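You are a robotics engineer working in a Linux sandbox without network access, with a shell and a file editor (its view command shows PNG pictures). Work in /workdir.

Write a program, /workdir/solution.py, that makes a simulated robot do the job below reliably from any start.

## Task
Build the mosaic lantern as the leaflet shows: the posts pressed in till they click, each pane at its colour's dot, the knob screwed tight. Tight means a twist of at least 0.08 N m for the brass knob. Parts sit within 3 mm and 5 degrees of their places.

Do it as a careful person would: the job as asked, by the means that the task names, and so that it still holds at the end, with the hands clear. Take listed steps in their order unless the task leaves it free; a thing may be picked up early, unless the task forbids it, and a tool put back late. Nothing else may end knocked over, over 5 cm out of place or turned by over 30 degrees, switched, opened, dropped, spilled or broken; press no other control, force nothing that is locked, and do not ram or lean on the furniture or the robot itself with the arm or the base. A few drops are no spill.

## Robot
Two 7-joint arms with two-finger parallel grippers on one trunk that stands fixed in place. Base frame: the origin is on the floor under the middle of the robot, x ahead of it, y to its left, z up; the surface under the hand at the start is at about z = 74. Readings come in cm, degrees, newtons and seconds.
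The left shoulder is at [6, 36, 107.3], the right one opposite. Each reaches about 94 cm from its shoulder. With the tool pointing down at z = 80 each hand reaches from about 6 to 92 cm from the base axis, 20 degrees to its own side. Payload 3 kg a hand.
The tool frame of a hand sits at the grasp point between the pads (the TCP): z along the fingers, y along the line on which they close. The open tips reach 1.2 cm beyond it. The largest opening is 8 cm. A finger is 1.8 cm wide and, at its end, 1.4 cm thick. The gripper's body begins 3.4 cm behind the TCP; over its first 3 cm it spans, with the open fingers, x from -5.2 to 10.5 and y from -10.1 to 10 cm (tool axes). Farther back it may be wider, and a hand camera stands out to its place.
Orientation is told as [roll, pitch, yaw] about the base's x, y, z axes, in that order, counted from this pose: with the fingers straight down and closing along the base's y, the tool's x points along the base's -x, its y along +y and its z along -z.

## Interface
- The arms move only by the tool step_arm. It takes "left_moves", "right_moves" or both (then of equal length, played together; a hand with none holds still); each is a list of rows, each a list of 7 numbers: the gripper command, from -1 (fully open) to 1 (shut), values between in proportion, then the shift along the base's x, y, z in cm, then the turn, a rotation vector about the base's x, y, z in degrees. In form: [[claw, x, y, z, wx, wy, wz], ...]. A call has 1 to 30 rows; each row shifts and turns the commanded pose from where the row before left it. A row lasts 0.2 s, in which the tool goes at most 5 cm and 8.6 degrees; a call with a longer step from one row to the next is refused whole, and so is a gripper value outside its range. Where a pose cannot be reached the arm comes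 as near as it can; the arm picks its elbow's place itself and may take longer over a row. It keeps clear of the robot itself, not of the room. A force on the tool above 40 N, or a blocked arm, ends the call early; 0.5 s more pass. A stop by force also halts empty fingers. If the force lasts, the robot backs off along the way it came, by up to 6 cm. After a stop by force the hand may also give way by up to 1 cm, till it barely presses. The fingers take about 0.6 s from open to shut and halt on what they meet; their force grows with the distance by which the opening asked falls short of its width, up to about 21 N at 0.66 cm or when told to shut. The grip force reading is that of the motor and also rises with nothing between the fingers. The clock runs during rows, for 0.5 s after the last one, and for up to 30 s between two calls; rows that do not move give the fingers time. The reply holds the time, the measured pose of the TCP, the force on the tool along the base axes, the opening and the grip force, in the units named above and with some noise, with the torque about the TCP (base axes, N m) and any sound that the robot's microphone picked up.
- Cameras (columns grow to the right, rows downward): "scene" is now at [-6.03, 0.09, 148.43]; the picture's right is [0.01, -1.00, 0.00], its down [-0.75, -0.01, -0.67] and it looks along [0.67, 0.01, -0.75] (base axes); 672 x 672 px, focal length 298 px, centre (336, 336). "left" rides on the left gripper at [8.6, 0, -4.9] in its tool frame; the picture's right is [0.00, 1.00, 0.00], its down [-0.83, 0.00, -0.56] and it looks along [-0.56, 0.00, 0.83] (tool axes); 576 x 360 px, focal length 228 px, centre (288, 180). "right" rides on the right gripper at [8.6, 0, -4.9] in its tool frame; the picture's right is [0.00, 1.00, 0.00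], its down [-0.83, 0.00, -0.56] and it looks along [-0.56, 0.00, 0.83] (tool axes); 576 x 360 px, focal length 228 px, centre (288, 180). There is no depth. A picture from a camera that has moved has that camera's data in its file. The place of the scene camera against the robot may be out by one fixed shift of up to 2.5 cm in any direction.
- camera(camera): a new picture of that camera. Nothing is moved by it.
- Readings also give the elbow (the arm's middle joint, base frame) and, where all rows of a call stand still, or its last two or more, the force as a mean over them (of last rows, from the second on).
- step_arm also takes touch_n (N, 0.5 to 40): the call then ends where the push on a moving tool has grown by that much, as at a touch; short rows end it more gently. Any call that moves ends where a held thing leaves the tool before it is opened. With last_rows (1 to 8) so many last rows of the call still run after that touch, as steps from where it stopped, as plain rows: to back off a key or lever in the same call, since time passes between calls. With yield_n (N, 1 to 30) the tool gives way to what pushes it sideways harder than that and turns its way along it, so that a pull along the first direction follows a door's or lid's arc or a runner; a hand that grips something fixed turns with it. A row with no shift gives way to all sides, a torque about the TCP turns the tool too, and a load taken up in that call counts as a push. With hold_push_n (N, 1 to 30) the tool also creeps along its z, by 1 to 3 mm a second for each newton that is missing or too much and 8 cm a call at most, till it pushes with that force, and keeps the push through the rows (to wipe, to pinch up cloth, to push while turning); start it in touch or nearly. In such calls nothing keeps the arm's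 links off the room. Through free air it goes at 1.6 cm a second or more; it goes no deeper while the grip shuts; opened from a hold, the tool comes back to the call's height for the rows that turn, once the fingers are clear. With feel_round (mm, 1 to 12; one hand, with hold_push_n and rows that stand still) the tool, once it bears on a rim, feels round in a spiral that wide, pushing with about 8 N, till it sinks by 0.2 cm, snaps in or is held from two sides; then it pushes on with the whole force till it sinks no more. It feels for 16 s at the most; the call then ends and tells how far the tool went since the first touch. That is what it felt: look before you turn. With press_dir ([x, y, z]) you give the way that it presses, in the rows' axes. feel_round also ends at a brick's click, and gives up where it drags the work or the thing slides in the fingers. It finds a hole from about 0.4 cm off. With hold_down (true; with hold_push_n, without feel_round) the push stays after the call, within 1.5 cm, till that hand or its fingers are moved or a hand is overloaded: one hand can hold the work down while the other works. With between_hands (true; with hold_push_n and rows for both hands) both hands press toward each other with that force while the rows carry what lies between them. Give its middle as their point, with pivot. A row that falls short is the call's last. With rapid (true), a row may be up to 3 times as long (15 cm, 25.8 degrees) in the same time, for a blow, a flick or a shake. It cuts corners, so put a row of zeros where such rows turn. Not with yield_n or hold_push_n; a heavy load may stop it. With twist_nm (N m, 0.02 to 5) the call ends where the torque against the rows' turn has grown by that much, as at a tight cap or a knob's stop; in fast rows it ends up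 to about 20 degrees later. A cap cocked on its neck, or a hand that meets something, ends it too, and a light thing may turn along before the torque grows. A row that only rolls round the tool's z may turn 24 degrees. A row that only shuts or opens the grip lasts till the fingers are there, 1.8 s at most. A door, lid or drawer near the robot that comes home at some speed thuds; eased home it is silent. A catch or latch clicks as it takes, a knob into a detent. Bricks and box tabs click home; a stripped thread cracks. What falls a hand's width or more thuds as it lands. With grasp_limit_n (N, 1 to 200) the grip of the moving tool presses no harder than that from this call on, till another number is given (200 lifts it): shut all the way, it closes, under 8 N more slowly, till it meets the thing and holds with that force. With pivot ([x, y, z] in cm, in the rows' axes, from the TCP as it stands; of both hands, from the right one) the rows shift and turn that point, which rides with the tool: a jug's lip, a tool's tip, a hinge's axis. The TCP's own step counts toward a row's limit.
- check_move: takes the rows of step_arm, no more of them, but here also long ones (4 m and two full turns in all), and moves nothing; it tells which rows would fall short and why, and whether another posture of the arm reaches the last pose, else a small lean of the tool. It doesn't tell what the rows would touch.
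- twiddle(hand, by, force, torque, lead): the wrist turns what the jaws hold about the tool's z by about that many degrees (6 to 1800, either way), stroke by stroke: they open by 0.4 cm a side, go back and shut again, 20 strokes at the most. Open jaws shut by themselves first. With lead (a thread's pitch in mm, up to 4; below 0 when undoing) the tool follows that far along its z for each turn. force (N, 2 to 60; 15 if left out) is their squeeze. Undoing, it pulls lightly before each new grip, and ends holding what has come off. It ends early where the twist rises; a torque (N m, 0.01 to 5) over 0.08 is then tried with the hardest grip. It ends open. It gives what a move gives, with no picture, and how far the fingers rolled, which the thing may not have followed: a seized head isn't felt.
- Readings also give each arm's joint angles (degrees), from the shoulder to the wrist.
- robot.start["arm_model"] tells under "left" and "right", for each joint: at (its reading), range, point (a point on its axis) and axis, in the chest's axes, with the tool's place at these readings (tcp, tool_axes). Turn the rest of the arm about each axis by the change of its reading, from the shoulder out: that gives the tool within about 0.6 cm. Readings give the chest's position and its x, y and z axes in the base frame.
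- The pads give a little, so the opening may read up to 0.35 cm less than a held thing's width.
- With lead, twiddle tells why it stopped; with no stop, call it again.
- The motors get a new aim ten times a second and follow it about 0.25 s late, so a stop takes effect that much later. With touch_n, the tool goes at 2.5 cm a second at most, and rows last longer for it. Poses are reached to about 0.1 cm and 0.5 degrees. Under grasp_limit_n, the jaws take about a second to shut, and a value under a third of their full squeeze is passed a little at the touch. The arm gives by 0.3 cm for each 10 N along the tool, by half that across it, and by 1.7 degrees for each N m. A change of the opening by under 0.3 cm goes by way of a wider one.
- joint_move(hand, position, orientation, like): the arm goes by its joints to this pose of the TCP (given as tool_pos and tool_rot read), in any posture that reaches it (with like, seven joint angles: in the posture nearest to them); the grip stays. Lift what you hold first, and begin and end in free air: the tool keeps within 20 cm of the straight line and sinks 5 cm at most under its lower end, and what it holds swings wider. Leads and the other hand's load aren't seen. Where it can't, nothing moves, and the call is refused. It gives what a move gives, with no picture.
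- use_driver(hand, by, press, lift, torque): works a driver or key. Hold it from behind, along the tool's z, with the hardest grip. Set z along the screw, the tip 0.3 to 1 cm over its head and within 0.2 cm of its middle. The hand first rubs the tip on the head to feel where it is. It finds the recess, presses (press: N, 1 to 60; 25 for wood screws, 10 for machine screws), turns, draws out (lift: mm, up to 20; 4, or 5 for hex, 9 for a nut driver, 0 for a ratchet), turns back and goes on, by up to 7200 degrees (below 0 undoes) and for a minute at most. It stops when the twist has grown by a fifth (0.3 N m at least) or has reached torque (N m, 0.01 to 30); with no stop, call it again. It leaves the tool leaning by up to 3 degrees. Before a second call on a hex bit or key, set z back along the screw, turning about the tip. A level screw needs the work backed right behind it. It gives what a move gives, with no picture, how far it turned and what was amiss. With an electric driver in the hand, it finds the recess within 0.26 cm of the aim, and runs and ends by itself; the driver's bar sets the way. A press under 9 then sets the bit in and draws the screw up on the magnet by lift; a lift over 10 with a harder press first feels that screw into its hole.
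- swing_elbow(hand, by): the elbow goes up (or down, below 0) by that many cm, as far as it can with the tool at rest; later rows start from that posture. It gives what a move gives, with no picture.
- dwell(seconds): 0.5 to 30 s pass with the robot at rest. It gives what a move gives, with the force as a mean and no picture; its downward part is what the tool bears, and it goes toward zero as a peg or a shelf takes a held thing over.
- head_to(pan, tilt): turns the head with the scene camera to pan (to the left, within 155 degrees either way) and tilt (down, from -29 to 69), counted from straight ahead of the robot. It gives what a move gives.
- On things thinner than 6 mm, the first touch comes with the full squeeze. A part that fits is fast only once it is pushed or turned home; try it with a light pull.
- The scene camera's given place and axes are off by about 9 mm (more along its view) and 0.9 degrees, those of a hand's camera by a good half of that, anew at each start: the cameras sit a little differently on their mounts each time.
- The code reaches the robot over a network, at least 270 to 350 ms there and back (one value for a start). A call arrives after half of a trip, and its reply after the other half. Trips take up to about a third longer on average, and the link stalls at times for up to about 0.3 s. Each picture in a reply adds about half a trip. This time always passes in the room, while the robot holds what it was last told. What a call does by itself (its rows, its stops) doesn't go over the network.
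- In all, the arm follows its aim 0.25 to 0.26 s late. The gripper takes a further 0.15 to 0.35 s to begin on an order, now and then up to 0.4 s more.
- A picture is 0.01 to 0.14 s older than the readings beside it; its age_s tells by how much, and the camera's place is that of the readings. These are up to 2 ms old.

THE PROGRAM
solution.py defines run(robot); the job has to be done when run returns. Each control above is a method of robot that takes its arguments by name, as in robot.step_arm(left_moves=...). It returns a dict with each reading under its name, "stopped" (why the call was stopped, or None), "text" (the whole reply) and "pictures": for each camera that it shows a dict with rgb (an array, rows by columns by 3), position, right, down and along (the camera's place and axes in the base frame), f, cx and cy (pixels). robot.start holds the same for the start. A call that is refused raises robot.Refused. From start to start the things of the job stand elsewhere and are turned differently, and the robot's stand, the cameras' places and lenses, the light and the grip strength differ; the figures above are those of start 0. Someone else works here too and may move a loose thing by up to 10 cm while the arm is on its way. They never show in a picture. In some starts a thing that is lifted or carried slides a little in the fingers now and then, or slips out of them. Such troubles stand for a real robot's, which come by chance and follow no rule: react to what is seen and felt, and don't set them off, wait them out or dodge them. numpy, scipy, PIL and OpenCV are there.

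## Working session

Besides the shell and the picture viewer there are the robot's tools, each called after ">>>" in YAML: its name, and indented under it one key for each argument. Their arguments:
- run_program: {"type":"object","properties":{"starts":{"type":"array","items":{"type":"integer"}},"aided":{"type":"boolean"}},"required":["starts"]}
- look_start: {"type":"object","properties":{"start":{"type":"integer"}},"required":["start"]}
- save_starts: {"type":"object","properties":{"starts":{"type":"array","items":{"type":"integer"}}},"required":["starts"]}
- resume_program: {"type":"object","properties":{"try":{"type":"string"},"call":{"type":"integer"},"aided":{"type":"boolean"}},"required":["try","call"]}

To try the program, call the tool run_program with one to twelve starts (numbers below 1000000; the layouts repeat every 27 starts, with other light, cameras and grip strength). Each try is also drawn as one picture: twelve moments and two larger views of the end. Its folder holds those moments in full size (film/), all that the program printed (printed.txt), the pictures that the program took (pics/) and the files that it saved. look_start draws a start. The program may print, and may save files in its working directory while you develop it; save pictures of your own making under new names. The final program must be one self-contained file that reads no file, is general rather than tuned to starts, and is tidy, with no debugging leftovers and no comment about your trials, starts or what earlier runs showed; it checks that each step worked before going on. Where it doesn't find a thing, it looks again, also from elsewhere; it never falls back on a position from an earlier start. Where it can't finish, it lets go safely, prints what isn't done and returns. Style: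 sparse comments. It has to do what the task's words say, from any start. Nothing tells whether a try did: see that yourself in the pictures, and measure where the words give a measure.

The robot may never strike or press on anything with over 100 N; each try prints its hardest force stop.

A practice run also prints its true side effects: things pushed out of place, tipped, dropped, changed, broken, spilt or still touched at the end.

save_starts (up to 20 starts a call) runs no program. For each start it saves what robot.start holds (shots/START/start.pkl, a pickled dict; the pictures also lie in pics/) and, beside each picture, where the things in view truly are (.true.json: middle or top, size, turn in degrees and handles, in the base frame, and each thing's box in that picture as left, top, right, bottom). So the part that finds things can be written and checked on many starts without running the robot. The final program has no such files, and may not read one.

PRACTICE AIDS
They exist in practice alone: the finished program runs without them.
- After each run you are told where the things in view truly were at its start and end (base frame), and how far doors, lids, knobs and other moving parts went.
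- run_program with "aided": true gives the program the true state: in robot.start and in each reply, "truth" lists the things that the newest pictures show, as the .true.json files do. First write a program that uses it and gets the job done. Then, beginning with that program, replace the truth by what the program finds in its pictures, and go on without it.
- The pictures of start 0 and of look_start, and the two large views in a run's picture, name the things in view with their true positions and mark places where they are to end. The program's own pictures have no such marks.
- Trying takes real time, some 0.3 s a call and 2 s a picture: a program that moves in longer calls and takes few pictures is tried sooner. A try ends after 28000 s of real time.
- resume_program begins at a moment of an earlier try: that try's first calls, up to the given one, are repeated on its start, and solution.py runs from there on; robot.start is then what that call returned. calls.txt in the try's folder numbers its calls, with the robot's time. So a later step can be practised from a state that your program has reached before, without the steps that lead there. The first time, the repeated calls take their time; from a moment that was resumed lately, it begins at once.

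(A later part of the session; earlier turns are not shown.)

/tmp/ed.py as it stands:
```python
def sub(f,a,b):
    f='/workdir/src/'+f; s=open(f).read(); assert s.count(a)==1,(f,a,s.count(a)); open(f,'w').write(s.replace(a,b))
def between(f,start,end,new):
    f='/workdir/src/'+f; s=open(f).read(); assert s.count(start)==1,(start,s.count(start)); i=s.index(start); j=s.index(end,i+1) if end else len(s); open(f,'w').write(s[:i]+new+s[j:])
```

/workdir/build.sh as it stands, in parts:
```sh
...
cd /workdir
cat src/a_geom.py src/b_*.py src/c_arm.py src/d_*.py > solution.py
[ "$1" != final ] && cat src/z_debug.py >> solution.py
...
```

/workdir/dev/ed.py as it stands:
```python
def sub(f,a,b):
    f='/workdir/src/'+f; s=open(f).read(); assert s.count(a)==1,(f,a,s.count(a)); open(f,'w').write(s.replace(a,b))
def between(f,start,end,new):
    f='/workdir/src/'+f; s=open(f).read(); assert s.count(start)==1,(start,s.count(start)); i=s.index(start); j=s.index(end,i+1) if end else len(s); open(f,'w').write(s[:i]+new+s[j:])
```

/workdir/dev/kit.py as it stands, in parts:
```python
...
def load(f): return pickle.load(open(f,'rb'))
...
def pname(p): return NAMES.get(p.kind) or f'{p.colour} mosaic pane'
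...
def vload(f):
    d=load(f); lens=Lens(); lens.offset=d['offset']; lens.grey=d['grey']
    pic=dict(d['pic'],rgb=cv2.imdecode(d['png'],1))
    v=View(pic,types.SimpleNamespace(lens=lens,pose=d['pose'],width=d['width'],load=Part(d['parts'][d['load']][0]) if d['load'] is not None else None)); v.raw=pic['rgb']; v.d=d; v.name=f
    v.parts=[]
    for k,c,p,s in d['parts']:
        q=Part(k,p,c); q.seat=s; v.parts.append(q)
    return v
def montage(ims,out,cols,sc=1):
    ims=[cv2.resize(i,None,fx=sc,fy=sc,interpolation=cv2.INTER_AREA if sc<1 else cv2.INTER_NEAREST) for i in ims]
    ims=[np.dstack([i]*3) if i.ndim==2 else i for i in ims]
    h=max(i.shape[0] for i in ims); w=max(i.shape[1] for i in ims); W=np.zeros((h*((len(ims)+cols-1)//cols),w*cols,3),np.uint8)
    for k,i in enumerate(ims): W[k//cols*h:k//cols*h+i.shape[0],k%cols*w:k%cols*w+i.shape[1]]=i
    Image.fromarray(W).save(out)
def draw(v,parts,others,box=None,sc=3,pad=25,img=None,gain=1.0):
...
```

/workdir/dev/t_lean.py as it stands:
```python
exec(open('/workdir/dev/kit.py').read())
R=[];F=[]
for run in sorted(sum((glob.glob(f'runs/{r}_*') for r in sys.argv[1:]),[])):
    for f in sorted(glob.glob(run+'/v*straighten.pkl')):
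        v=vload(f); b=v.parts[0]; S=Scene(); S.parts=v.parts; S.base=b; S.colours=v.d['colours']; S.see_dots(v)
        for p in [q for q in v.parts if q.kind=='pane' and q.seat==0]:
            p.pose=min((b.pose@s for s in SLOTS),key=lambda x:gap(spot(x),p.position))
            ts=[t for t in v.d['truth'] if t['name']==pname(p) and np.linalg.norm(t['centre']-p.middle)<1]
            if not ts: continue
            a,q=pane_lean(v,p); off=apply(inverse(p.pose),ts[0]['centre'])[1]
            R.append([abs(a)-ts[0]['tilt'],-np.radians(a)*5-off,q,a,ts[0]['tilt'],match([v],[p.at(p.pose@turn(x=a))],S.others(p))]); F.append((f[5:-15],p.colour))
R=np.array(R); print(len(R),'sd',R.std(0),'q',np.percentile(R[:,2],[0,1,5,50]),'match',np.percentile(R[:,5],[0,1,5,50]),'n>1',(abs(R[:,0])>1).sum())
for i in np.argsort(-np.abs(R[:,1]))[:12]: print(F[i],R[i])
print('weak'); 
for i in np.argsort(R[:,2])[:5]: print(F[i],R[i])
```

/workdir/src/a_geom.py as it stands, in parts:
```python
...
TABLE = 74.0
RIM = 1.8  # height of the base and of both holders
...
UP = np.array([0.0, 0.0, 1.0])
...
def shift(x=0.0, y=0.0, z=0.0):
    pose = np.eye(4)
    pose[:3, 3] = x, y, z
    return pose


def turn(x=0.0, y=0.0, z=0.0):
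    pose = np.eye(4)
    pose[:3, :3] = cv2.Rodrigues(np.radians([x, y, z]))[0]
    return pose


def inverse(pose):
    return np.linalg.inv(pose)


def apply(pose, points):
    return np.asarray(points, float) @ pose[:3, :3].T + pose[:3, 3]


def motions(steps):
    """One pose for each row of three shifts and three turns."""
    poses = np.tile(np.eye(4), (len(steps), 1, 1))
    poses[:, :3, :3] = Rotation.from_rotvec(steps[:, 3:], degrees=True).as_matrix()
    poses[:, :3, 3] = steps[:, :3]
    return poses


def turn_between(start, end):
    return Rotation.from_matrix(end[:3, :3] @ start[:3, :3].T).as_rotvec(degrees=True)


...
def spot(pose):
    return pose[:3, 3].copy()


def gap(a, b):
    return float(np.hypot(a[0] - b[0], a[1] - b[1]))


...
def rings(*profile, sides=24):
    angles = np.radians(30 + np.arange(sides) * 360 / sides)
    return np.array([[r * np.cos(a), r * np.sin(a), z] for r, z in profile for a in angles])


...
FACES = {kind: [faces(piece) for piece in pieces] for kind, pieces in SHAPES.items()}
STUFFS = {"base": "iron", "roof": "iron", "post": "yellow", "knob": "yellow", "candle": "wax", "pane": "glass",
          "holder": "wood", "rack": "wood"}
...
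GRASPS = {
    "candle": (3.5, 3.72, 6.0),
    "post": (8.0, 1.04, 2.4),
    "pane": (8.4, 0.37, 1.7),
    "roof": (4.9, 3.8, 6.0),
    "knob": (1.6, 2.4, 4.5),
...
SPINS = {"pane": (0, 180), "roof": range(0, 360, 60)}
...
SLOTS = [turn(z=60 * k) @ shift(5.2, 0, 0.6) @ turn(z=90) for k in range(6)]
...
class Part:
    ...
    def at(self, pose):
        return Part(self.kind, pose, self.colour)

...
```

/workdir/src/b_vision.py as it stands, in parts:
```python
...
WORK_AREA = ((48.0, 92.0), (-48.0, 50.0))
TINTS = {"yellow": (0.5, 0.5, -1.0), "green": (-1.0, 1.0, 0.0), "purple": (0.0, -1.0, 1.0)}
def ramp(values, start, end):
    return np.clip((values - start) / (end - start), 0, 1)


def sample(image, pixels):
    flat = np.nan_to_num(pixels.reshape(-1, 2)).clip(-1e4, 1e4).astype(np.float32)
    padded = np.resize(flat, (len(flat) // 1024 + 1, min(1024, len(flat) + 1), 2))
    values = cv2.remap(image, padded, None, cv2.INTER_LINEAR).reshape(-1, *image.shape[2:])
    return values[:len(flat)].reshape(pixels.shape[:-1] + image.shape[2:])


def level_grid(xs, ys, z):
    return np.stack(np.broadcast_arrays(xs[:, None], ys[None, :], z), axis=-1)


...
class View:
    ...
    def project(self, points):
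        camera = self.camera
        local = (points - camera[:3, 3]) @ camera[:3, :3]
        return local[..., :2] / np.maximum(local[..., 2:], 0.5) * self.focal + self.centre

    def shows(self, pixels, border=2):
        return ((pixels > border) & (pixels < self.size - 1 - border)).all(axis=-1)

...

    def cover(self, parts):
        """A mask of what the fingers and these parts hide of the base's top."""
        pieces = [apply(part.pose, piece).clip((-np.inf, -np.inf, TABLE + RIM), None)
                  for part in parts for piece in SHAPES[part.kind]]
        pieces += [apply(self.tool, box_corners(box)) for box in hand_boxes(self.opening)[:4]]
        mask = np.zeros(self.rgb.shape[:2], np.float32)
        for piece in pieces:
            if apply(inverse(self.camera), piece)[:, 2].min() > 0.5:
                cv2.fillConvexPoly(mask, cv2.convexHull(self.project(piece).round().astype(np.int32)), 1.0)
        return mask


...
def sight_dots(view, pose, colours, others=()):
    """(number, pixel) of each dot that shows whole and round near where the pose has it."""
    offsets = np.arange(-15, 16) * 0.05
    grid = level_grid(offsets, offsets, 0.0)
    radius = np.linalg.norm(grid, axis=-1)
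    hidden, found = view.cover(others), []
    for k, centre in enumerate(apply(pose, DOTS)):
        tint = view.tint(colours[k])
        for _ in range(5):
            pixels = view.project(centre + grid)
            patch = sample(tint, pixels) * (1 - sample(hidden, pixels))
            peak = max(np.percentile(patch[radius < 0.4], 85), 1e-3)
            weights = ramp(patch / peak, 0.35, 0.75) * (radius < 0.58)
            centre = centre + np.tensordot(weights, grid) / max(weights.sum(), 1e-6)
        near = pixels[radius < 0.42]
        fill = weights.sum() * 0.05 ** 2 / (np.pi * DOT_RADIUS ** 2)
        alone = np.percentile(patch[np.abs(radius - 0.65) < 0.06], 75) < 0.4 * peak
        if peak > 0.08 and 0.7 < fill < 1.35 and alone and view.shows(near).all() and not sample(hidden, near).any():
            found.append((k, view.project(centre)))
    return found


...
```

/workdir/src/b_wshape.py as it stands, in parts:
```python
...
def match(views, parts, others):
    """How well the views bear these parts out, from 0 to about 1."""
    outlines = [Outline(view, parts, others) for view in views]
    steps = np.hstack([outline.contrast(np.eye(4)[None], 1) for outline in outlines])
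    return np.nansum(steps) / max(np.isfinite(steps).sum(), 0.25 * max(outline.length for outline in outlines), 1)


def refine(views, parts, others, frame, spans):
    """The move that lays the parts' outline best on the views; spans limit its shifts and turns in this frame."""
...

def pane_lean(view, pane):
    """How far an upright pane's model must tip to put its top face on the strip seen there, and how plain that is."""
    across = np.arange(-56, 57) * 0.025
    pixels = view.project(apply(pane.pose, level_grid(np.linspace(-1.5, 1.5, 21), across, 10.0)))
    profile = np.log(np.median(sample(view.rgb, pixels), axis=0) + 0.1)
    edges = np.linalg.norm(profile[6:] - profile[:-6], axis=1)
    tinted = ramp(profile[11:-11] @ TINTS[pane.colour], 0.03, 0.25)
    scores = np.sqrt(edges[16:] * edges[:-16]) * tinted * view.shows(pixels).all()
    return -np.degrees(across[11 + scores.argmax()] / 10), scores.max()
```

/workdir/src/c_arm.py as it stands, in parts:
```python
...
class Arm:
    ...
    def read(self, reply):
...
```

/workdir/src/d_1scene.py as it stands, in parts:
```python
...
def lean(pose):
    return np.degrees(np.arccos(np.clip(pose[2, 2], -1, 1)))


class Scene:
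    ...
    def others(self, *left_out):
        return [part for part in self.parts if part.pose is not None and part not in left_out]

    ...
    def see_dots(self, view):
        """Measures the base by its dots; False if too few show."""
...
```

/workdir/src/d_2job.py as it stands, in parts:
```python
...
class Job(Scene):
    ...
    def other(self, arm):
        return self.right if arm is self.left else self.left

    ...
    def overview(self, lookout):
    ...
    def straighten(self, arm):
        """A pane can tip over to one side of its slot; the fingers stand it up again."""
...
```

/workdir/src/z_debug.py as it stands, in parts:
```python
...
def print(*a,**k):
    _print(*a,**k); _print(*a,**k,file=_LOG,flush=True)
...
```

View /tmp/a.png

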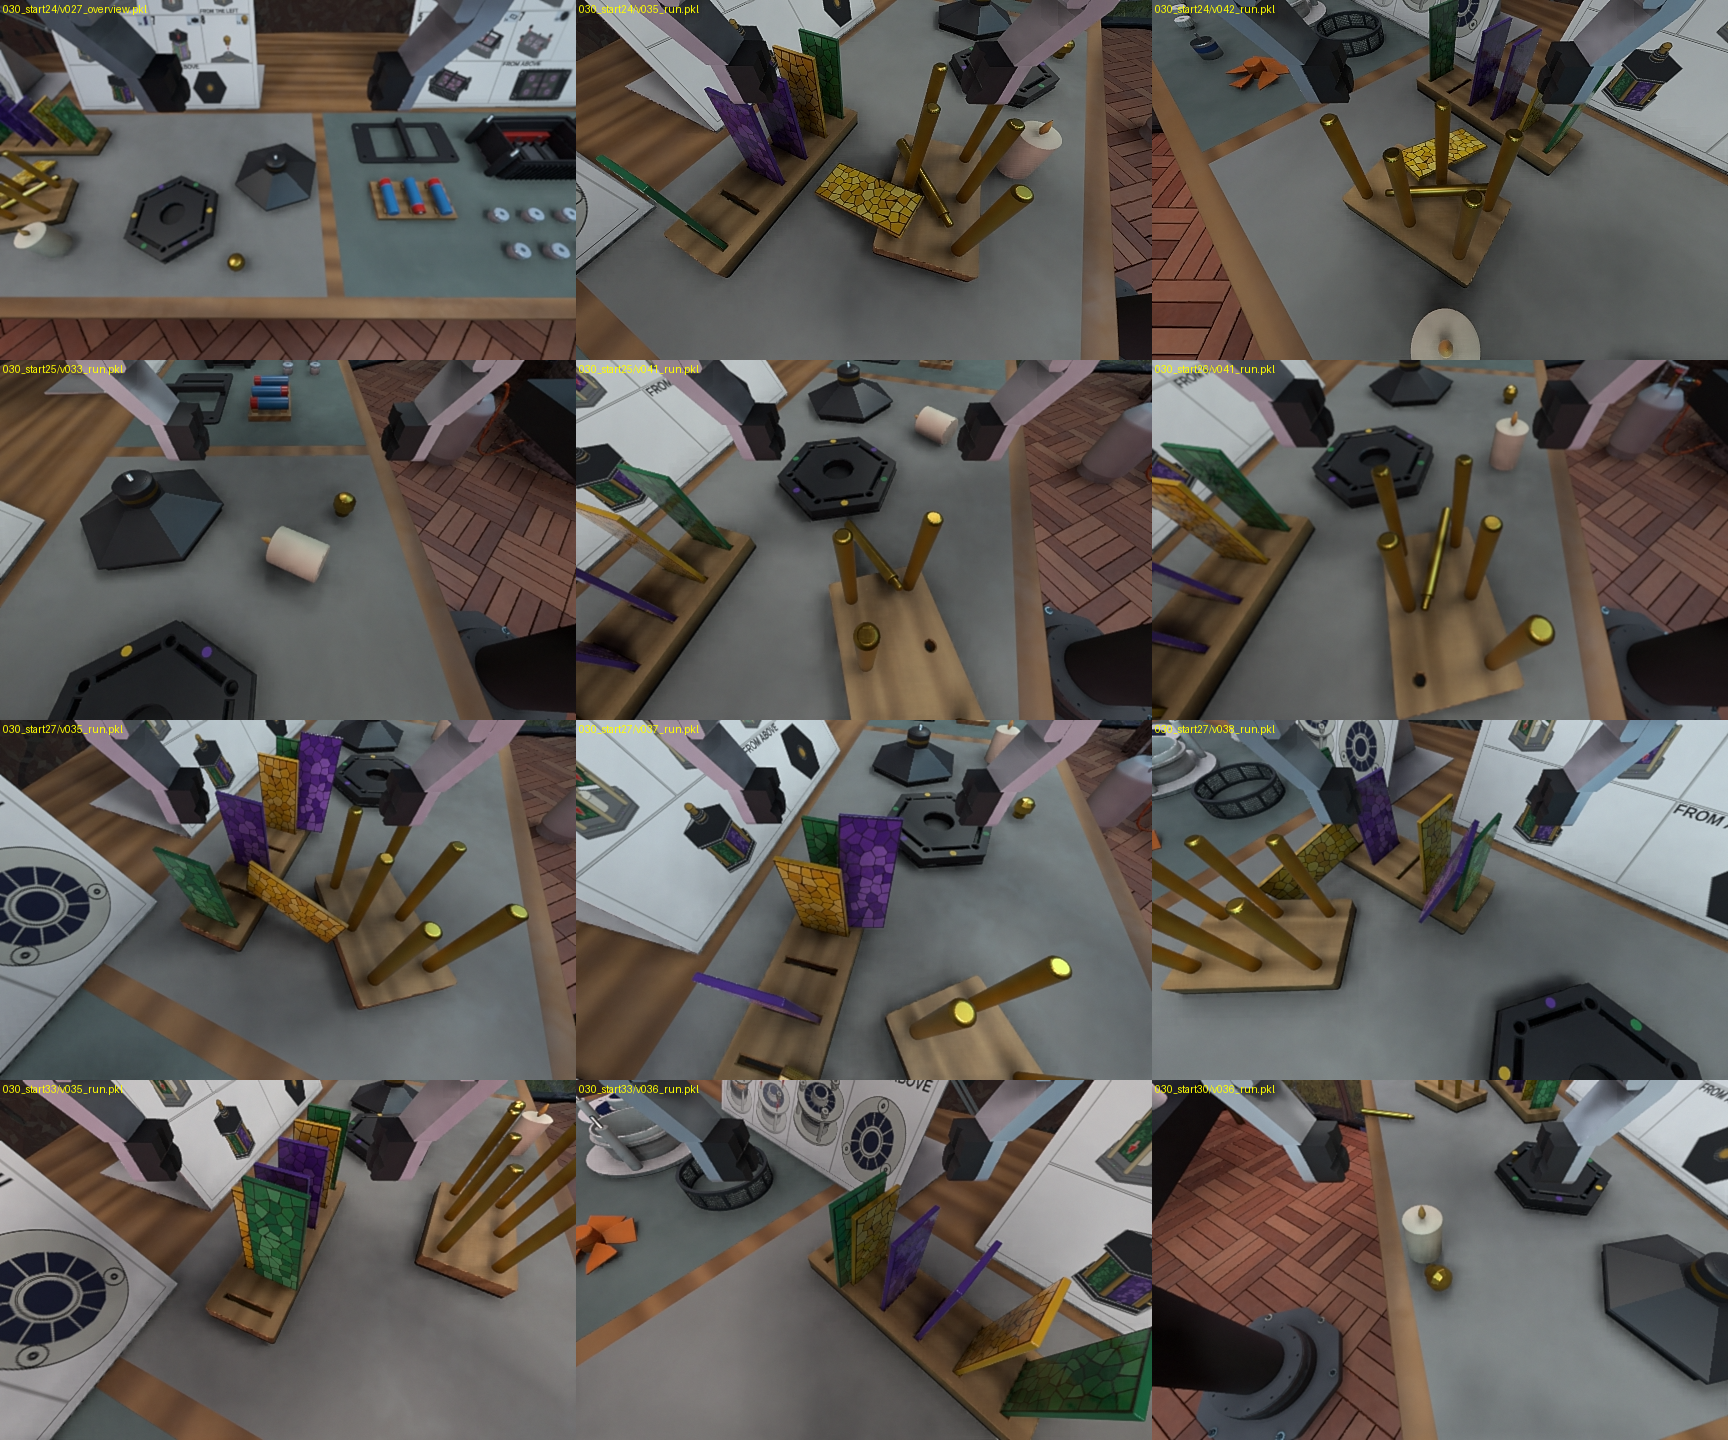

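```bash
cd /workdir && python - <<'E'
exec(open('/workdir/dev/ed.py').read())
between('b_wshape.py','def pane_lean(',None,'''def tipped(view, pane, others):
    """The pose to which a seated pane has tipped, told by both edges of its top face; None if they hardly show."""
    across = np.arange(-48, 49) * 0.025
    pixels = view.project(apply(pane.pose, level_grid(np.linspace(-1.5, 1.5, 21), across, 10.0)))
    profile = np.log(np.median(sample(view.rgb, pixels), axis=0) + 0.1)
    edges = np.linalg.norm(profile[6:] - profile[:-6], axis=1)
    scores = np.sqrt(edges[16:] * edges[:-16]) * ramp(profile[11:-11] @ TINTS[pane.colour], 0.03, 0.25)
    poses = [pane.pose @ turn(x=-np.degrees(offset / 10)) for offset in across[11:-11]]
    peaks = np.flatnonzero(scores >= np.maximum(np.r_[0, scores[:-1]], np.r_[scores[1:], 0]).clip(0.1))
    merits = [np.sqrt(scores[k]) * match([view], [pane.at(poses[k])], others) for k in peaks]
    return poses[peaks[np.argmax(merits)]] if max(merits, default=0) > 0.18 and view.shows(pixels).all() else None
''')
s=open('dev/t_lean.py').read()
s=s[:s.index('            a,q=')]+'''            P=tipped(v,p,S.others(p)); off=apply(inverse(p.pose),ts[0]['centre'])[1]
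            if P is None: N.append((f[5:-15],p.colour,ts[0]['tilt'])); continue
            a=turn_between(np.eye(4),inverse(p.pose)@P)[0]
            R.append([abs(a)-ts[0]['tilt'],-np.radians(a)*5-off,a,ts[0]['tilt'],match([v],[p.at(P)],S.others(p))]); F.append((f[5:-15],p.colour))
R=np.array(R); print(len(R),'sd',R.std(0),'match',np.percentile(R[:,4],[0,1,5,50]),'n>1',(abs(R[:,0])>1).sum(),'none',len(N),N[:12])
for i in np.argsort(-np.abs(R[:,0]))[:12]: print(F[i],R[i])
'''
open('dev/t_lean.py','w').write(s.replace('R=[];','N=[];R=[];'))
E
time python dev/t_lean.py 021 022 023
```

```text
572 sd [0.469 0.061 1.026 0.928 0.127] match [0.388 0.42  0.501 0.785] n>1 32 none 0 []
('023_start16/v052', 'yellow') [ 2.722  0.202 -2.722  0.     0.617]
('022_start18/v042', 'yellow') [ 2.578  0.149 -2.578  0.     0.65 ]
('023_start22/v069', 'yellow') [ 2.435  0.242 -2.435  0.     0.455]
('023_start22/v067', 'yellow') [ 2.435  0.243 -2.435  0.     0.482]
('023_start17/v052', 'yellow') [ 2.435  0.224 -2.435  0.     0.738]
('023_start22/v049', 'yellow') [ 2.292  0.243 -2.292  0.     0.536]
('023_start22/v059', 'yellow') [ 2.292  0.26  -2.292  0.     0.451]
('022_start17/v041', 'yellow') [ 2.292  0.154 -2.292  0.     0.653]
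('022_start15/v045', 'yellow') [ 2.292  0.285 -2.292  0.     0.681]
('023_start22/v057', 'yellow') [ 2.292  0.24  -2.292  0.     0.487]
('022_start15/v043', 'yellow') [ 2.149  0.289 -2.149  0.     0.71 ]
('022_start15/v044', 'yellow') [ 2.149  0.259 -2.149  0.     0.723]
real	0m15.754s
user	0m15.463s
sys	0m0.238s
```

```bash
cd /workdir && python - <<'E'
exec(open('/workdir/dev/ed.py').read())
between('b_wshape.py','    poses = [pane.pose @ turn(x=-np',None,'''    peaks = np.flatnonzero(scores >= np.maximum(np.r_[0, scores[:-1]], np.r_[scores[1:], 0]).clip(0.2))
    for k in peaks[np.argsort(-scores[peaks])] if view.shows(pixels).all() else ():
        pose = pane.pose @ turn(x=-np.degrees(across[11 + k] / 10))
        if match([view], [pane.at(pose)], others) > 0.25:
            return pose
    return None
''')
E
time python dev/t_lean.py 021 022 023
```

```text
572 sd [0.344 0.052 0.977 0.928 0.14 ] match [0.259 0.378 0.469 0.781] n>1 11 none 0 []
('023_start22/v069', 'yellow') [ 2.435  0.242 -2.435  0.     0.455]
('023_start22/v067', 'yellow') [ 2.435  0.243 -2.435  0.     0.482]
('023_start22/v049', 'yellow') [ 2.292  0.243 -2.292  0.     0.536]
('023_start22/v057', 'yellow') [ 2.292  0.24  -2.292  0.     0.487]
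('023_start22/v059', 'yellow') [ 2.292  0.26  -2.292  0.     0.451]
('023_start22/v047', 'green') [ 2.005  0.191 -2.005  0.     0.353]
('022_start18/v034', 'yellow') [-1.278  0.052  2.722  4.     0.856]
('023_start19/v065', 'yellow') [-1.276  0.039  3.724  5.     0.656]
('023_start18/v047', 'yellow') [ 1.008  0.122 -3.008  2.     0.837]
('023_start22/v071', 'purple') [ 1.005  0.063 -2.005  1.     0.876]
('023_start16/v042', 'yellow') [ 1.003  0.075 -1.003  0.     0.74 ]
('023_start23/v047', 'yellow') [ 0.862  0.074 -1.862  1.     0.668]
real	0m7.461s
user	0m7.471s
sys	0m0.119s
```

```bash
cd /workdir && cat > /tmp/q.py <<'E'
exec(open('/workdir/dev/kit.py').read())
ims=[]
for n,c in (('023_start22/v069','yellow'),('023_start22/v049','yellow'),('023_start22/v047','green'),('022_start18/v034','yellow')):
    v=vload(glob.glob(f'runs/{n}*')[0]); b=v.parts[0]; S=Scene(); S.parts=v.parts; S.base=b; S.colours=v.d['colours']; S.see_dots(v)
    for p in [q for q in v.parts if q.kind=='pane' and q.seat==0 and q.colour==c]:
        p.pose=min((b.pose@s for s in SLOTS),key=lambda x:gap(spot(x),p.position))
        P=tipped(v,p,S.others(p)); a=turn_between(np.eye(4),inverse(p.pose)@P)[0]
        if abs(a)<1.9: continue
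        across = np.arange(-48, 49) * 0.025
        px=v.project(apply(p.pose, level_grid(np.linspace(-2.6, 2.6, 209), across, 10.0)))
        im=(sample(v.rgb,px)*130).clip(0,255).astype(np.uint8); im[::8,40]=im[::8,56]=(255,0,0); ims.append(im)
        print(n,a,apply(inverse(p.pose),spot(v.camera)).round(1))
montage(ims,'/tmp/a.png',6,3)
E
python /tmp/q.py
```

```text
023_start22/v069 -2.435070629305999 [-10.5   5.2  23.6]
023_start22/v049 -2.291831180523293 [-10.6   5.1  23.5]
023_start22/v047 -2.0053522829578814 [-10.8   5.2  22.8]
022_start18/v034 2.7215495268714114 [-10.1   5.   24.6]
```

View /tmp/a.png

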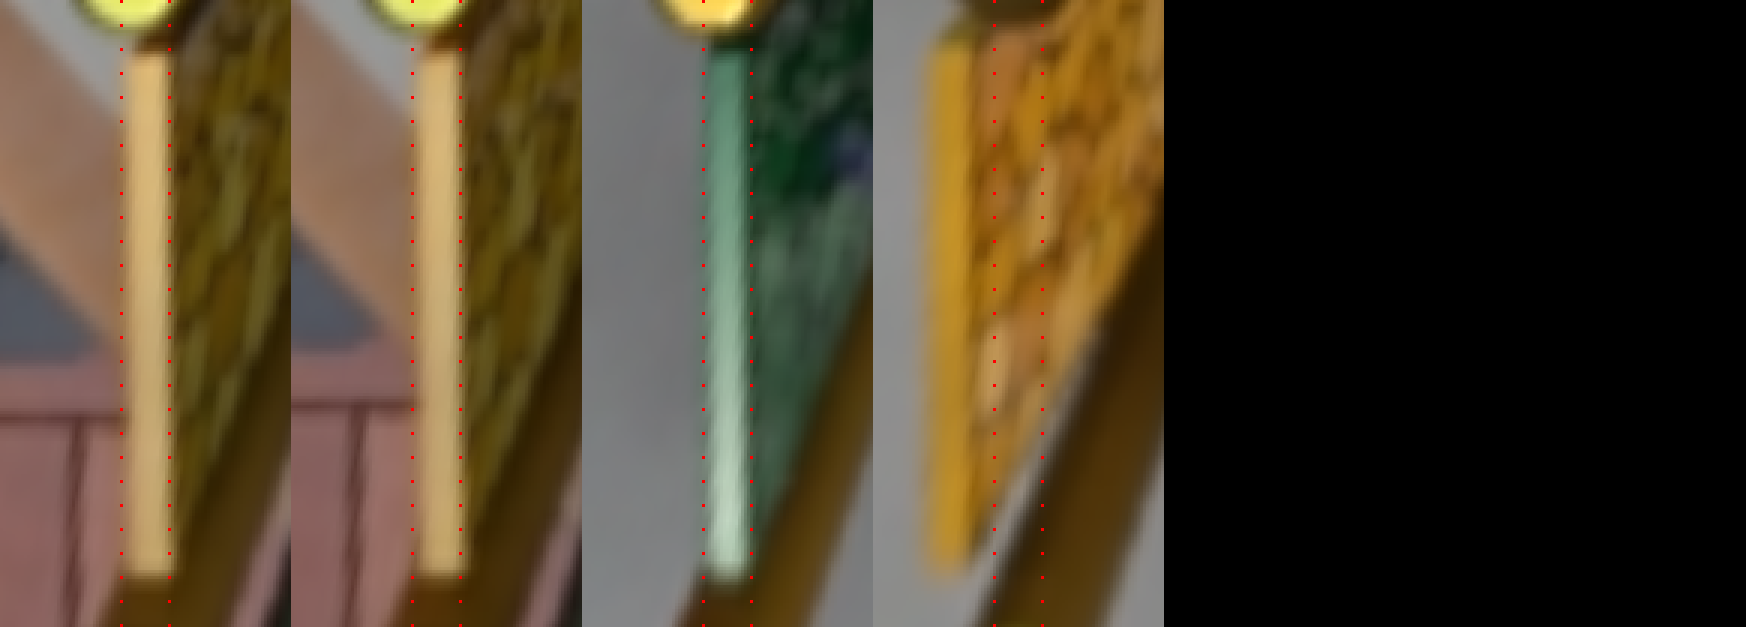

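```bash
cd /workdir && cat > /tmp/q.py <<'E'
exec(open('/workdir/dev/kit.py').read())
D=[]
across = np.arange(-52, 53) * 0.025
for run in sorted(sum((glob.glob(f'runs/{r}_*') for r in ('021','022','023')),[])):
    for f in sorted(glob.glob(run+'/v*straighten.pkl')):
        v=vload(f); b=v.parts[0]; S=Scene(); S.parts=v.parts; S.base=b; S.colours=v.d['colours']; S.see_dots(v)
        for p in [q for q in v.parts if q.kind=='pane' and q.seat==0]:
            p.pose=min((b.pose@s for s in SLOTS),key=lambda x:gap(spot(x),p.position))
            ts=[t for t in v.d['truth'] if t['name']==pname(p) and np.linalg.norm(t['centre']-p.middle)<1]
            if not ts: continue
            px=v.project(apply(p.pose, level_grid(np.linspace(-1.5, 1.5, 21), across, 10.0)))
            m=[match([v],[p.at(p.pose@turn(x=-np.degrees(o/10)))],S.others(p)) for o in across[11:-11:2]]
            D.append((f[5:-15],p.colour,sample(v.rgb,px),apply(inverse(p.pose),ts[0]['centre'])[1],ts[0]['tilt'],np.interp(across[11:-11],across[11:-11:2],m),apply(inverse(p.pose),spot(v.camera))))
pickle.dump(D,open('/tmp/lean.pkl','wb'))
E
python /tmp/q.py; cat > /tmp/q2.py <<'E'
exec(open('/workdir/dev/kit.py').read())
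D=load('/tmp/lean.pkl'); across = np.arange(-52, 53) * 0.025
def ev(fn,name,show=0):
    E=[]
    for n,c,patch,off,tilt,m,cam in D:
        s=fn(patch,c,m,cam); k=s.argmax(); a=np.degrees(across[11+k]/10); E.append((abs(a)-tilt,np.radians(a)*5-off,s[k],a,tilt))
    E=np.array(E); print(name,'sd',E.std(0)[:2],'n>1',(abs(E[:,0])>1).sum(),'n>1.5',(abs(E[:,0])>1.5).sum(),'off>.15',(abs(E[:,1])>.15).sum(),'min s',np.percentile(E[:,2],[0,1,5,50]))
    for i in np.argsort(-np.abs(E[:,0]))[:show]: print('  ',D[i][:2],E[i])
def mk(eps,w,rk,t0,t1,veto):
    def fn(patch,c,m,cam):
        L=np.log(patch+eps); profile=np.median(L,axis=0); edges=np.linalg.norm(profile[6:]-profile[:-6],axis=1)
        a=(16-w)//2; e=np.sqrt(edges[16-a:len(edges)-a]*edges[a:a-16])
        rough=np.abs(np.diff(L,axis=0)).mean(axis=(0,2)); rough=np.convolve(rough,np.ones(7)/7,'same')[11:-11]
        return e*ramp(profile[11:-11]@TINTS[c],t0,t1)/(1+rk*rough)*(m>veto)
    return fn
for eps in (.1,.4):
  for w in (16,14):
    for rk in (0,30,100):
      for t in ((.03,.25),(0,.1)):
        for veto in (-1,.1): ev(mk(eps,w,rk,*t,veto),(eps,w,rk,t,veto))
E
python /tmp/q2.py
```

```text
(0.1, 16, 0, (0.03, 0.25), -1) sd [0.542 0.069] n>1 16 n>1.5 11 off>.15 10 min s [0.278 0.303 0.371 0.562]
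(0.1, 16, 0, (0.03, 0.25), 0.1) sd [0.335 0.049] n>1 10 n>1.5 5 off>.15 2 min s [0.278 0.303 0.371 0.562]
(0.1, 16, 0, (0, 0.1), -1) sd [0.601 0.073] n>1 18 n>1.5 13 off>.15 12 min s [0.278 0.304 0.371 0.562]
(0.1, 16, 0, (0, 0.1), 0.1) sd [0.349 0.05 ] n>1 11 n>1.5 6 off>.15 3 min s [0.278 0.303 0.371 0.562]
(0.1, 16, 30, (0.03, 0.25), -1) sd [0.224 0.047] n>1 3 n>1.5 1 off>.15 1 min s [0.148 0.176 0.205 0.376]
(0.1, 16, 30, (0.03, 0.25), 0.1) sd [0.224 0.047] n>1 3 n>1.5 1 off>.15 1 min s [0.148 0.176 0.205 0.376]
(0.1, 16, 30, (0, 0.1), -1) sd [0.21  0.047] n>1 2 n>1.5 0 off>.15 0 min s [0.148 0.176 0.209 0.376]
(0.1, 16, 30, (0, 0.1), 0.1) sd [0.21  0.047] n>1 2 n>1.5 0 off>.15 0 min s [0.148 0.176 0.209 0.376]
(0.1, 16, 100, (0.03, 0.25), -1) sd [0.2   0.046] n>1 2 n>1.5 0 off>.15 0 min s [0.062 0.079 0.095 0.219]
(0.1, 16, 100, (0.03, 0.25), 0.1) sd [0.2   0.046] n>1 2 n>1.5 0 off>.15 0 min s [0.062 0.079 0.095 0.219]
(0.1, 16, 100, (0, 0.1), -1) sd [0.2   0.047] n>1 2 n>1.5 0 off>.15 0 min s [0.062 0.079 0.095 0.219]
(0.1, 16, 100, (0, 0.1), 0.1) sd [0.2   0.047] n>1 2 n>1.5 0 off>.15 0 min s [0.062 0.079 0.095 0.219]
(0.1, 14, 0, (0.03, 0.25), -1) sd [0.571 0.072] n>1 15 n>1.5 11 off>.15 11 min s [0.282 0.312 0.374 0.588]
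(0.1, 14, 0, (0.03, 0.25), 0.1) sd [0.366 0.051] n>1 8 n>1.5 5 off>.15 3 min s [0.282 0.312 0.368 0.588]
(0.1, 14, 0, (0, 0.1), -1) sd [0.576 0.072] n>1 15 n>1.5 11 off>.15 11 min s [0.282 0.312 0.375 0.588]
(0.1, 14, 0, (0, 0.1), 0.1) sd [0.374 0.052] n>1 8 n>1.5 5 off>.15 3 min s [0.282 0.312 0.369 0.588]
(0.1, 14, 30, (0.03, 0.25), -1) sd [0.209 0.045] n>1 1 n>1.5 0 off>.15 0 min s [0.139 0.175 0.21  0.393]
(0.1, 14, 30, (0.03, 0.25), 0.1) sd [0.209 0.045] n>1 1 n>1.5 0 off>.15 0 min s [0.139 0.175 0.21  0.393]
(0.1, 14, 30, (0, 0.1), -1) sd [0.209 0.045] n>1 1 n>1.5 0 off>.15 0 min s [0.139 0.175 0.21  0.393]
(0.1, 14, 30, (0, 0.1), 0.1) sd [0.209 0.045] n>1 1 n>1.5 0 off>.15 0 min s [0.139 0.175 0.21  0.393]
(0.1, 14, 100, (0.03, 0.25), -1) sd [0.202 0.045] n>1 1 n>1.5 0 off>.15 0 min s [0.058 0.077 0.096 0.232]
(0.1, 14, 100, (0.03, 0.25), 0.1) sd [0.202 0.045] n>1 1 n>1.5 0 off>.15 0 min s [0.058 0.077 0.096 0.232]
(0.1, 14, 100, (0, 0.1), -1) sd [0.202 0.045] n>1 1 n>1.5 0 off>.15 0 min s [0.058 0.077 0.096 0.232]
(0.1, 14, 100, (0, 0.1), 0.1) sd [0.202 0.045] n>1 1 n>1.5 0 off>.15 0 min s [0.058 0.077 0.096 0.232]
(0.4, 16, 0, (0.03, 0.25), -1) sd [0.359 0.06 ] n>1 6 n>1.5 5 off>.15 5 min s [0.195 0.21  0.25  0.394]
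(0.4, 16, 0, (0.03, 0.25), 0.1) sd [0.239 0.047] n>1 2 n>1.5 1 off>.15 1 min s [0.195 0.21  0.25  0.394]
(0.4, 16, 0, (0, 0.1), -1) sd [0.365 0.061] n>1 7 n>1.5 6 off>.15 6 min s [0.195 0.21  0.251 0.394]
(0.4, 16, 0, (0, 0.1), 0.1) sd [0.246 0.047] n>1 3 n>1.5 2 off>.15 1 min s [0.195 0.21  0.251 0.394]
(0.4, 16, 30, (0.03, 0.25), -1) sd [0.221 0.046] n>1 2 n>1.5 1 off>.15 1 min s [0.123 0.143 0.17  0.292]
(0.4, 16, 30, (0.03, 0.25), 0.1) sd [0.221 0.046] n>1 2 n>1.5 1 off>.15 1 min s [0.123 0.143 0.17  0.292]
(0.4, 16, 30, (0, 0.1), -1) sd [0.203 0.046] n>1 1 n>1.5 0 off>.15 0 min s [0.126 0.144 0.171 0.292]
(0.4, 16, 30, (0, 0.1), 0.1) sd [0.203 0.046] n>1 1 n>1.5 0 off>.15 0 min s [0.126 0.144 0.171 0.292]
(0.4, 16, 100, (0.03, 0.25), -1) sd [0.2   0.046] n>1 2 n>1.5 0 off>.15 0 min s [0.059 0.072 0.087 0.188]
(0.4, 16, 100, (0.03, 0.25), 0.1) sd [0.2   0.046] n>1 2 n>1.5 0 off>.15 0 min s [0.059 0.072 0.087 0.188]
(0.4, 16, 100, (0, 0.1), -1) sd [0.199 0.046] n>1 2 n>1.5 0 off>.15 0 min s [0.059 0.074 0.088 0.188]
(0.4, 16, 100, (0, 0.1), 0.1) sd [0.199 0.046] n>1 2 n>1.5 0 off>.15 0 min s [0.059 0.074 0.088 0.188]
(0.4, 14, 0, (0.03, 0.25), -1) sd [0.414 0.06 ] n>1 7 n>1.5 4 off>.15 4 min s [0.203 0.213 0.253 0.412]
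(0.4, 14, 0, (0.03, 0.25), 0.1) sd [0.238 0.046] n>1 4 n>1.5 1 off>.15 1 min s [0.203 0.213 0.253 0.412]
(0.4, 14, 0, (0, 0.1), -1) sd [0.422 0.061] n>1 8 n>1.5 5 off>.15 4 min s [0.203 0.215 0.254 0.413]
(0.4, 14, 0, (0, 0.1), 0.1) sd [0.241 0.046] n>1 4 n>1.5 1 off>.15 0 min s [0.203 0.215 0.254 0.413]
(0.4, 14, 30, (0.03, 0.25), -1) sd [0.206 0.045] n>1 1 n>1.5 0 off>.15 0 min s [0.119 0.146 0.167 0.306]
(0.4, 14, 30, (0.03, 0.25), 0.1) sd [0.206 0.045] n>1 1 n>1.5 0 off>.15 0 min s [0.119 0.146 0.167 0.306]
(0.4, 14, 30, (0, 0.1), -1) sd [0.206 0.045] n>1 1 n>1.5 0 off>.15 0 min s [0.119 0.146 0.17  0.306]
(0.4, 14, 30, (0, 0.1), 0.1) sd [0.206 0.045] n>1 1 n>1.5 0 off>.15 0 min s [0.119 0.146 0.17  0.306]
(0.4, 14, 100, (0.03, 0.25), -1) sd [0.199 0.045] n>1 1 n>1.5 0 off>.15 0 min s [0.054 0.073 0.088 0.196]
(0.4, 14, 100, (0.03, 0.25), 0.1) sd [0.199 0.045] n>1 1 n>1.5 0 off>.15 0 min s [0.054 0.073 0.088 0.196]
(0.4, 14, 100, (0, 0.1), -1) sd [0.199 0.045] n>1 1 n>1.5 0 off>.15 0 min s [0.054 0.073 0.088 0.196]
(0.4, 14, 100, (0, 0.1), 0.1) sd [0.199 0.045] n>1 1 n>1.5 0 off>.15 0 min s [0.054 0.073 0.088 0.196]
```

```bash
cd /workdir && python - <<'E'
exec(open('/workdir/dev/ed.py').read())
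between('b_wshape.py','def tipped(',None,'''def tipped(view, pane):
    """The pose to which a seated pane has tipped: its top face shows as a smooth strip between two edges."""
    across = np.arange(-50, 51) * 0.025
    patch = np.log(0.3 + sample(view.rgb, view.project(apply(pane.pose, level_grid(np.linspace(-1.5, 1.5, 21), across, 10.0)))))
    profile = np.median(patch, axis=0)
    edges = np.linalg.norm(profile[6:] - profile[:-6], axis=1)
    rough = np.convolve(np.abs(np.diff(patch, axis=0)).mean(axis=(0, 2)), np.ones(7) / 7, "same")[10:-10]
    scores = np.sqrt(edges[14:] * edges[:-14]) * ramp(profile[10:-10] @ TINTS[pane.colour], 0, 0.1) / (0.01 + rough)
    return pane.pose @ turn(x=-np.degrees(across[10 + scores.argmax()] / 10))


def evidence(view, part, others):
    """For each pixel: 1 where it shows the part's stuff that no other part explains, -1 where the part cannot be."""
    rivals, screens = (cv2.dilate(view.cover(parts, TABLE), np.ones((5, 5))) for parts in (
        [other for other in others if other.stuff == part.stuff], [other for other in others if other.kind in GRASPS]))
    likeness = (view.likeness(part.stuff, 1) - view.likeness("wood", 1)).clip(0) * (1 - rivals)
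    return likeness - (1 - likeness) * (1 - np.maximum(screens, rivals))


def search_fallen(views, part, others, area, seed=0):
    """How a part lies or leans anywhere in the area: (match, pose)."""
    maps = [evidence(view, part, others) for view in views]

    def support(points):
        votes = sum(sample(image, view.project(points)) for view, image in zip(views, maps)) / len(views)
        return votes - 2 * (TABLE + 0.1 - points[..., 2]).clip(0)

    def merit(poses):
        return support(core @ poses[:, :3, :3].transpose(0, 2, 1) + poses[:, None, :3, 3]).mean(axis=1)

    random, lift = np.random.default_rng(seed), shift(*part.at(np.eye(4)).middle)
    core = CORES[part.kind] - spot(lift)
    places = np.concatenate([level_grid(*(np.arange(*span, 0.5) for span in area), TABLE + z).reshape(-1, 3)
                             for z in np.arange(0.4, 14, 0.7)])
    weights = support(places).clip(0) ** 2 + 1e-9
    poses = np.tile(np.eye(4), (12000, 1, 1))
    poses[:, :3, :3] = Rotation.from_quat(random.normal(size=(len(poses), 4))).as_matrix()
    poses[:, :3, 3] = random.choice(places, len(poses), p=weights / weights.sum())
    poses = poses[np.argsort(-merit(poses))[:60]]
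    for scale in np.geomspace(1, 0.1, 24):
        steps = random.normal(size=(len(poses), 24, 6)) * scale * (0.6, 0.6, 1.2, 12, 12, 25)
        steps[:, 0] = 0
        trials = poses[:, None] @ motions(steps.reshape(-1, 6)).reshape(len(poses), -1, 4, 4)
        poses = trials[np.arange(len(poses)), merit(trials.reshape(-1, 4, 4)).reshape(len(poses), -1).argmax(axis=1)]
    tried, best = [], (0, None)
    for pose in poses[np.argsort(-merit(poses))]:
        if len(tried) < 3 and all(np.linalg.norm(spot(pose) - spot(p)) > 1.5 or abs(pose[:3, 2] @ p[:3, 2]) < 0.9 for p in tried):
            tried.append(pose)
            for flip in (0,) if part.kind == "pane" else (0, 180):
                trial = part.at(pose @ turn(x=flip) @ inverse(lift))
                spans = (0.5, 0.5, 1.0, 6, 6, 10 * (part.kind in SPINS))
                trial.pose = refine(views, [trial], others, trial.pose @ lift, spans) @ trial.pose
                best = max(best, (match(views, [trial], others), trial.pose), key=lambda item: item[0])
    return best
''')
sub('b_vision.py','''    def cover(self, parts):
        """A mask of what the fingers and these parts hide of the base's top."""
        pieces = [apply(part.pose, piece).clip((-np.inf, -np.inf, TABLE + RIM), None)''','''    def cover(self, parts, floor):
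        """A mask of what the fingers and these parts hide of a level floor."""
        pieces = [apply(part.pose, piece).clip((-np.inf, -np.inf, floor), None)''')
sub('b_vision.py','view.cover(others), []','view.cover(others, TABLE + RIM), []')
sub('a_geom.py','''STUFFS = {''','''CORES = {  # points just inside the parts that can fall
    "candle": rings((1.5, 0.4), (1.5, 2.5), (1.5, 4.6), sides=6),
    "post": np.linspace(0.6, 10, 16)[:, None] * UP,
    "pane": np.array([(x, 0, z) for x in (-1.9, 0, 1.9) for z in np.linspace(0.3, 9.7, 7)]),
    "roof": rings((7.3, 0.9), (4.5, 2.0), (1.5, 5.1), sides=6),
    "knob": rings((0.5, 0.3), (0.95, 1.5), (0.3, 2.3), sides=5),
}
STUFFS = {''')
E
cat > dev/t_fall.py <<'E'
exec(open('/workdir/dev/kit.py').read())
ims=[]
for run in sorted(glob.glob('runs/030_*')):
    if len(sys.argv)>1 and run[-2:] not in sys.argv[1:]: continue
    V=[vload(f) for f in sorted(glob.glob(run+'/v*overview.pkl'))[-6:]]; C=[vload(f) for f in sorted(glob.glob(run+'/v*run.pkl'))]
    parts=V[-1].parts; T={tuple(t['centre']):t for v in V for t in v.d['truth']}
    for p in sorted([p for p in parts if p.pose is None],key=lambda p:['pane','post','candle','knob'].index(p.kind)):
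        others=[q for q in parts if q.pose is not None]
        t0=time.time(); q,pose=search_fallen(V[:4],p,others,WORK_AREA); dt=time.time()-t0
        def rep(pose):
            if pose is None: return None
            h={'candle':3.3,'knob':1.35,'post':5.15,'pane':5}[p.kind]; c=apply(pose,[0,0,h])
            ts=[t for t in T.values() if t['name']==pname(p)]; t=min(ts,key=lambda t:np.linalg.norm(c-t['centre']))
            return f"err {(c-t['centre']).round(1)} tilt {lean(pose):.0f}/{t['tilt']}"
        s=f'{run[-2:]} {str(p):12s} q{q:.2f} {rep(pose)} {dt:.1f}s'
        if pose is not None:
            p.pose=pose; m=p.middle
            near=sorted(C,key=lambda v:gap(apply(v.tool,[-2.5,0,0]),m))[:2]; near=[v for v in near if gap(apply(v.tool,[-2.5,0,0]),m)<8]
            if near:
                q,pose=search_fallen(near+V[:4],p,others,((m[0]-6,m[0]+6),(m[1]-6,m[1]+6))); s+=f' | q{q:.2f} {rep(pose)}'
                if pose is not None:
                    p.pose=pose
                    if lean(pose)>3: ims+=[cv2.resize(draw(v,[p],others,box=(200,150),sc=2),(400,300)) for v in near]
        print(s,flush=True)
montage(ims,'/tmp/a.png',4)
E
python dev/t_fall.py
```

```text
24 purple pane  q0.39 err [-2.8 -0.1  2.7] tilt 38/3 0.9s | q0.78 err [-0.  -0.1 -0.1] tilt 3/3
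24 yellow pane  q0.22 err [-1.6  0.5  2.2] tilt 161/76 0.7s | q0.73 err [ 0.1 -0.  -0.3] tilt 104/76
24 post         q0.48 err [-4.8 14.4  9.3] tilt 55/0 0.7s
24 candle       q0.81 err [0. 0. 0.] tilt 1/0 0.9s | q0.81 err [ 0.  0. -0.] tilt 0/0
25 green pane   q0.39 err [ 2.   2.7 -1.5] tilt 5/0 0.6s | q0.21 err [ 1.3  2.5 -0.7] tilt 120/0
25 post         q0.68 err [-0.1  0.2  0. ] tilt 104/104 0.6s | q0.73 err [ 0.2 -0.1 -0. ] tilt 76/104
25 candle       q0.87 err [ 0.  0. -0.] tilt 91/90 0.8s | q0.87 err [ 0. -0. -0.] tilt 90/90
25 knob         q0.73 err [0. 0. 0.] tilt 6/0 1.0s | q0.70 err [-0.  -0.   0.1] tilt 3/0
26 green pane   q0.27 err [2.5 2.2 0.3] tilt 128/0 0.8s | q0.33 err [ 1.1  0.9 -0.1] tilt 156/0
26 post         q0.48 err [12.1  2.8  0.3] tilt 177/0 0.6s | q0.47 err [12.   2.6  0.4] tilt 176/0
26 candle       q0.85 err [ 0.1  0.  -0. ] tilt 1/0 1.0s | q0.84 err [ 0.  -0.  -1.6] tilt 180/0
26 knob         q0.46 err [ 5.4 73.5 -0. ] tilt 87/0 0.9s
27 purple pane  q0.39 err [ 0.9 -0.3 -0.4] tilt 161/20 0.9s | q0.76 err [0. 0. 0.] tilt 160/20
27 yellow pane  q0.53 err [-1.1 -0.5  0.3] tilt 82/104 0.8s | q0.58 err [ 0. -0. -0.] tilt 105/104
27 post         q0.82 err [0.  0.  0.8] tilt 179/0 0.7s | q0.80 err [0.  0.  0.9] tilt 179/0
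27 candle       q0.80 err [ 0.  0. -0.] tilt 3/0 0.4s | q0.79 err [0. 0. 0.] tilt 0/0
28 yellow pane  q0.17 err [-0.9  0.4 -1.4] tilt 57/2 0.6s | q0.24 err [-0.2  0.4 -0.1] tilt 141/2
28 purple pane  q0.18 err [-3.8 -0.5  4.2] tilt 103/2 0.8s | q0.15 err [-1.1 -1.8  1.8] tilt 9/2
28 post         q0.36 err [-2.7 29.4 -4.2] tilt 102/0 0.6s
28 candle       q0.75 err [-0.  -0.1  0. ] tilt 1/0 0.9s | q0.78 err [ 0.  -0.1  0. ] tilt 0/0
29 yellow pane  q0.18 err [-4.2 -4.2  3.6] tilt 108/2 1.0s | q0.65 err [ 0.  0. -0.] tilt 177/2
29 green pane   q0.41 err [0.7 0.3 0.1] tilt 156/2 0.7s | q0.74 err [ 0. -0. -0.] tilt 178/2
29 post         q0.62 err [-0.1  0.   1.1] tilt 180/0 0.8s | q0.67 err [-0.  0.  0.] tilt 0/0
29 candle       q0.83 err [-0.  -0.   0.1] tilt 0/0 1.0s | q0.84 err [-0.1 -0.   0. ] tilt 0/0
30 green pane   q0.32 err [-0.4 -0.1  1.6] tilt 157/2 0.8s | q0.54 err [ 0.2 -0.   0.5] tilt 173/2
30 yellow pane  q0.25 err [ 1.3  3.1 -1.5] tilt 176/2 0.8s | q0.18 err [-1.   1.5  0.1] tilt 175/2
30 post         q0.76 err [ 0.2 -0.1 -0.1] tilt 91/90 0.8s | q0.80 err [ 0.1 -0.1  0.1] tilt 90/90
30 candle       q0.75 err [ 0.1 -0.1  0. ] tilt 1/0 1.0s | q0.78 err [ 0. -0.  0.] tilt 0/0
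31 purple pane  q0.16 err [-2.2  0.5  4.4] tilt 111/2 0.8s | q0.54 err [ 0.1 -0.   0.4] tilt 175/2
31 yellow pane  q0.20 err [1.1 3.2 0.5] tilt 169/2 0.7s | q0.17 err [-0.9  1.8  0.2] tilt 3/2
31 post         q0.37 err [-0.  20.5 -4.2] tilt 57/0 0.6s
31 candle       q0.82 err [0.1 0.  0. ] tilt 1/0 0.9s | q0.82 err [ 0.1 -0.  -1.6] tilt 179/0
32 green pane   q0.34 err [-0.8 -0.1  1.7] tilt 158/2 0.7s | q0.26 err [ 1.7  1.1 -0.1] tilt 147/2
32 purple pane  q0.13 err [-2.9 -3.6  3.8] tilt 72/2 0.7s | q0.30 err [ 0.5 -1.5  0. ] tilt 160/2
32 post         q0.77 err [ 0.1 -0.1 -0.1] tilt 0/0 0.7s | q0.79 err [-0.1 -0.1 -0.1] tilt 0/0
32 candle       q0.86 err [-0.  0.  0.] tilt 1/0 1.0s | q0.86 err [-0. -0.  0.] tilt 0/0
33 purple pane  q0.46 err [ 0.5 -0.4  1. ] tilt 134/3 0.7s | q0.53 err [ 0.2 -0.1 -0. ] tilt 170/3
33 green pane   q0.43 err [ 0.5  0.2 -0.1] tilt 7/4 0.8s | q0.65 err [ 0.1 -0.  -0.1] tilt 3/4
33 post         q0.81 err [ 0.1 -0.2  0.2] tilt 180/0 0.8s | q0.77 err [ 0. -0.  1.] tilt 180/0
33 candle       q0.82 err [-0.  -0.  -0.1] tilt 1/0 0.9s | q0.82 err [-0.  0. -0.] tilt 0/0
```

```bash
cd /workdir && cat > /tmp/q.py <<'E'
exec(open('/workdir/dev/kit.py').read())
ims=[]
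for f,k,c in (('030_start24/v042','post',None),('030_start26/v041','post',None),('030_start26/v028','post',None),('030_start25/v037','pane','green'),('030_start31/v035','pane','yellow')):
    v=vload(glob.glob(f'runs/{f}*')[0]); o=[p for p in v.parts if p.pose is not None]
    e=evidence(v,Part(k,None,c),o)
    ims+=[v.raw[::-1,::-1],(v.likeness(c or 'yellow',1)*255).astype(np.uint8)[::-1,::-1],(e*127+128).astype(np.uint8)[::-1,::-1]]
montage(ims,'/tmp/a.png',3,.9)
E
python /tmp/q.py
```

```text
(no output)
```

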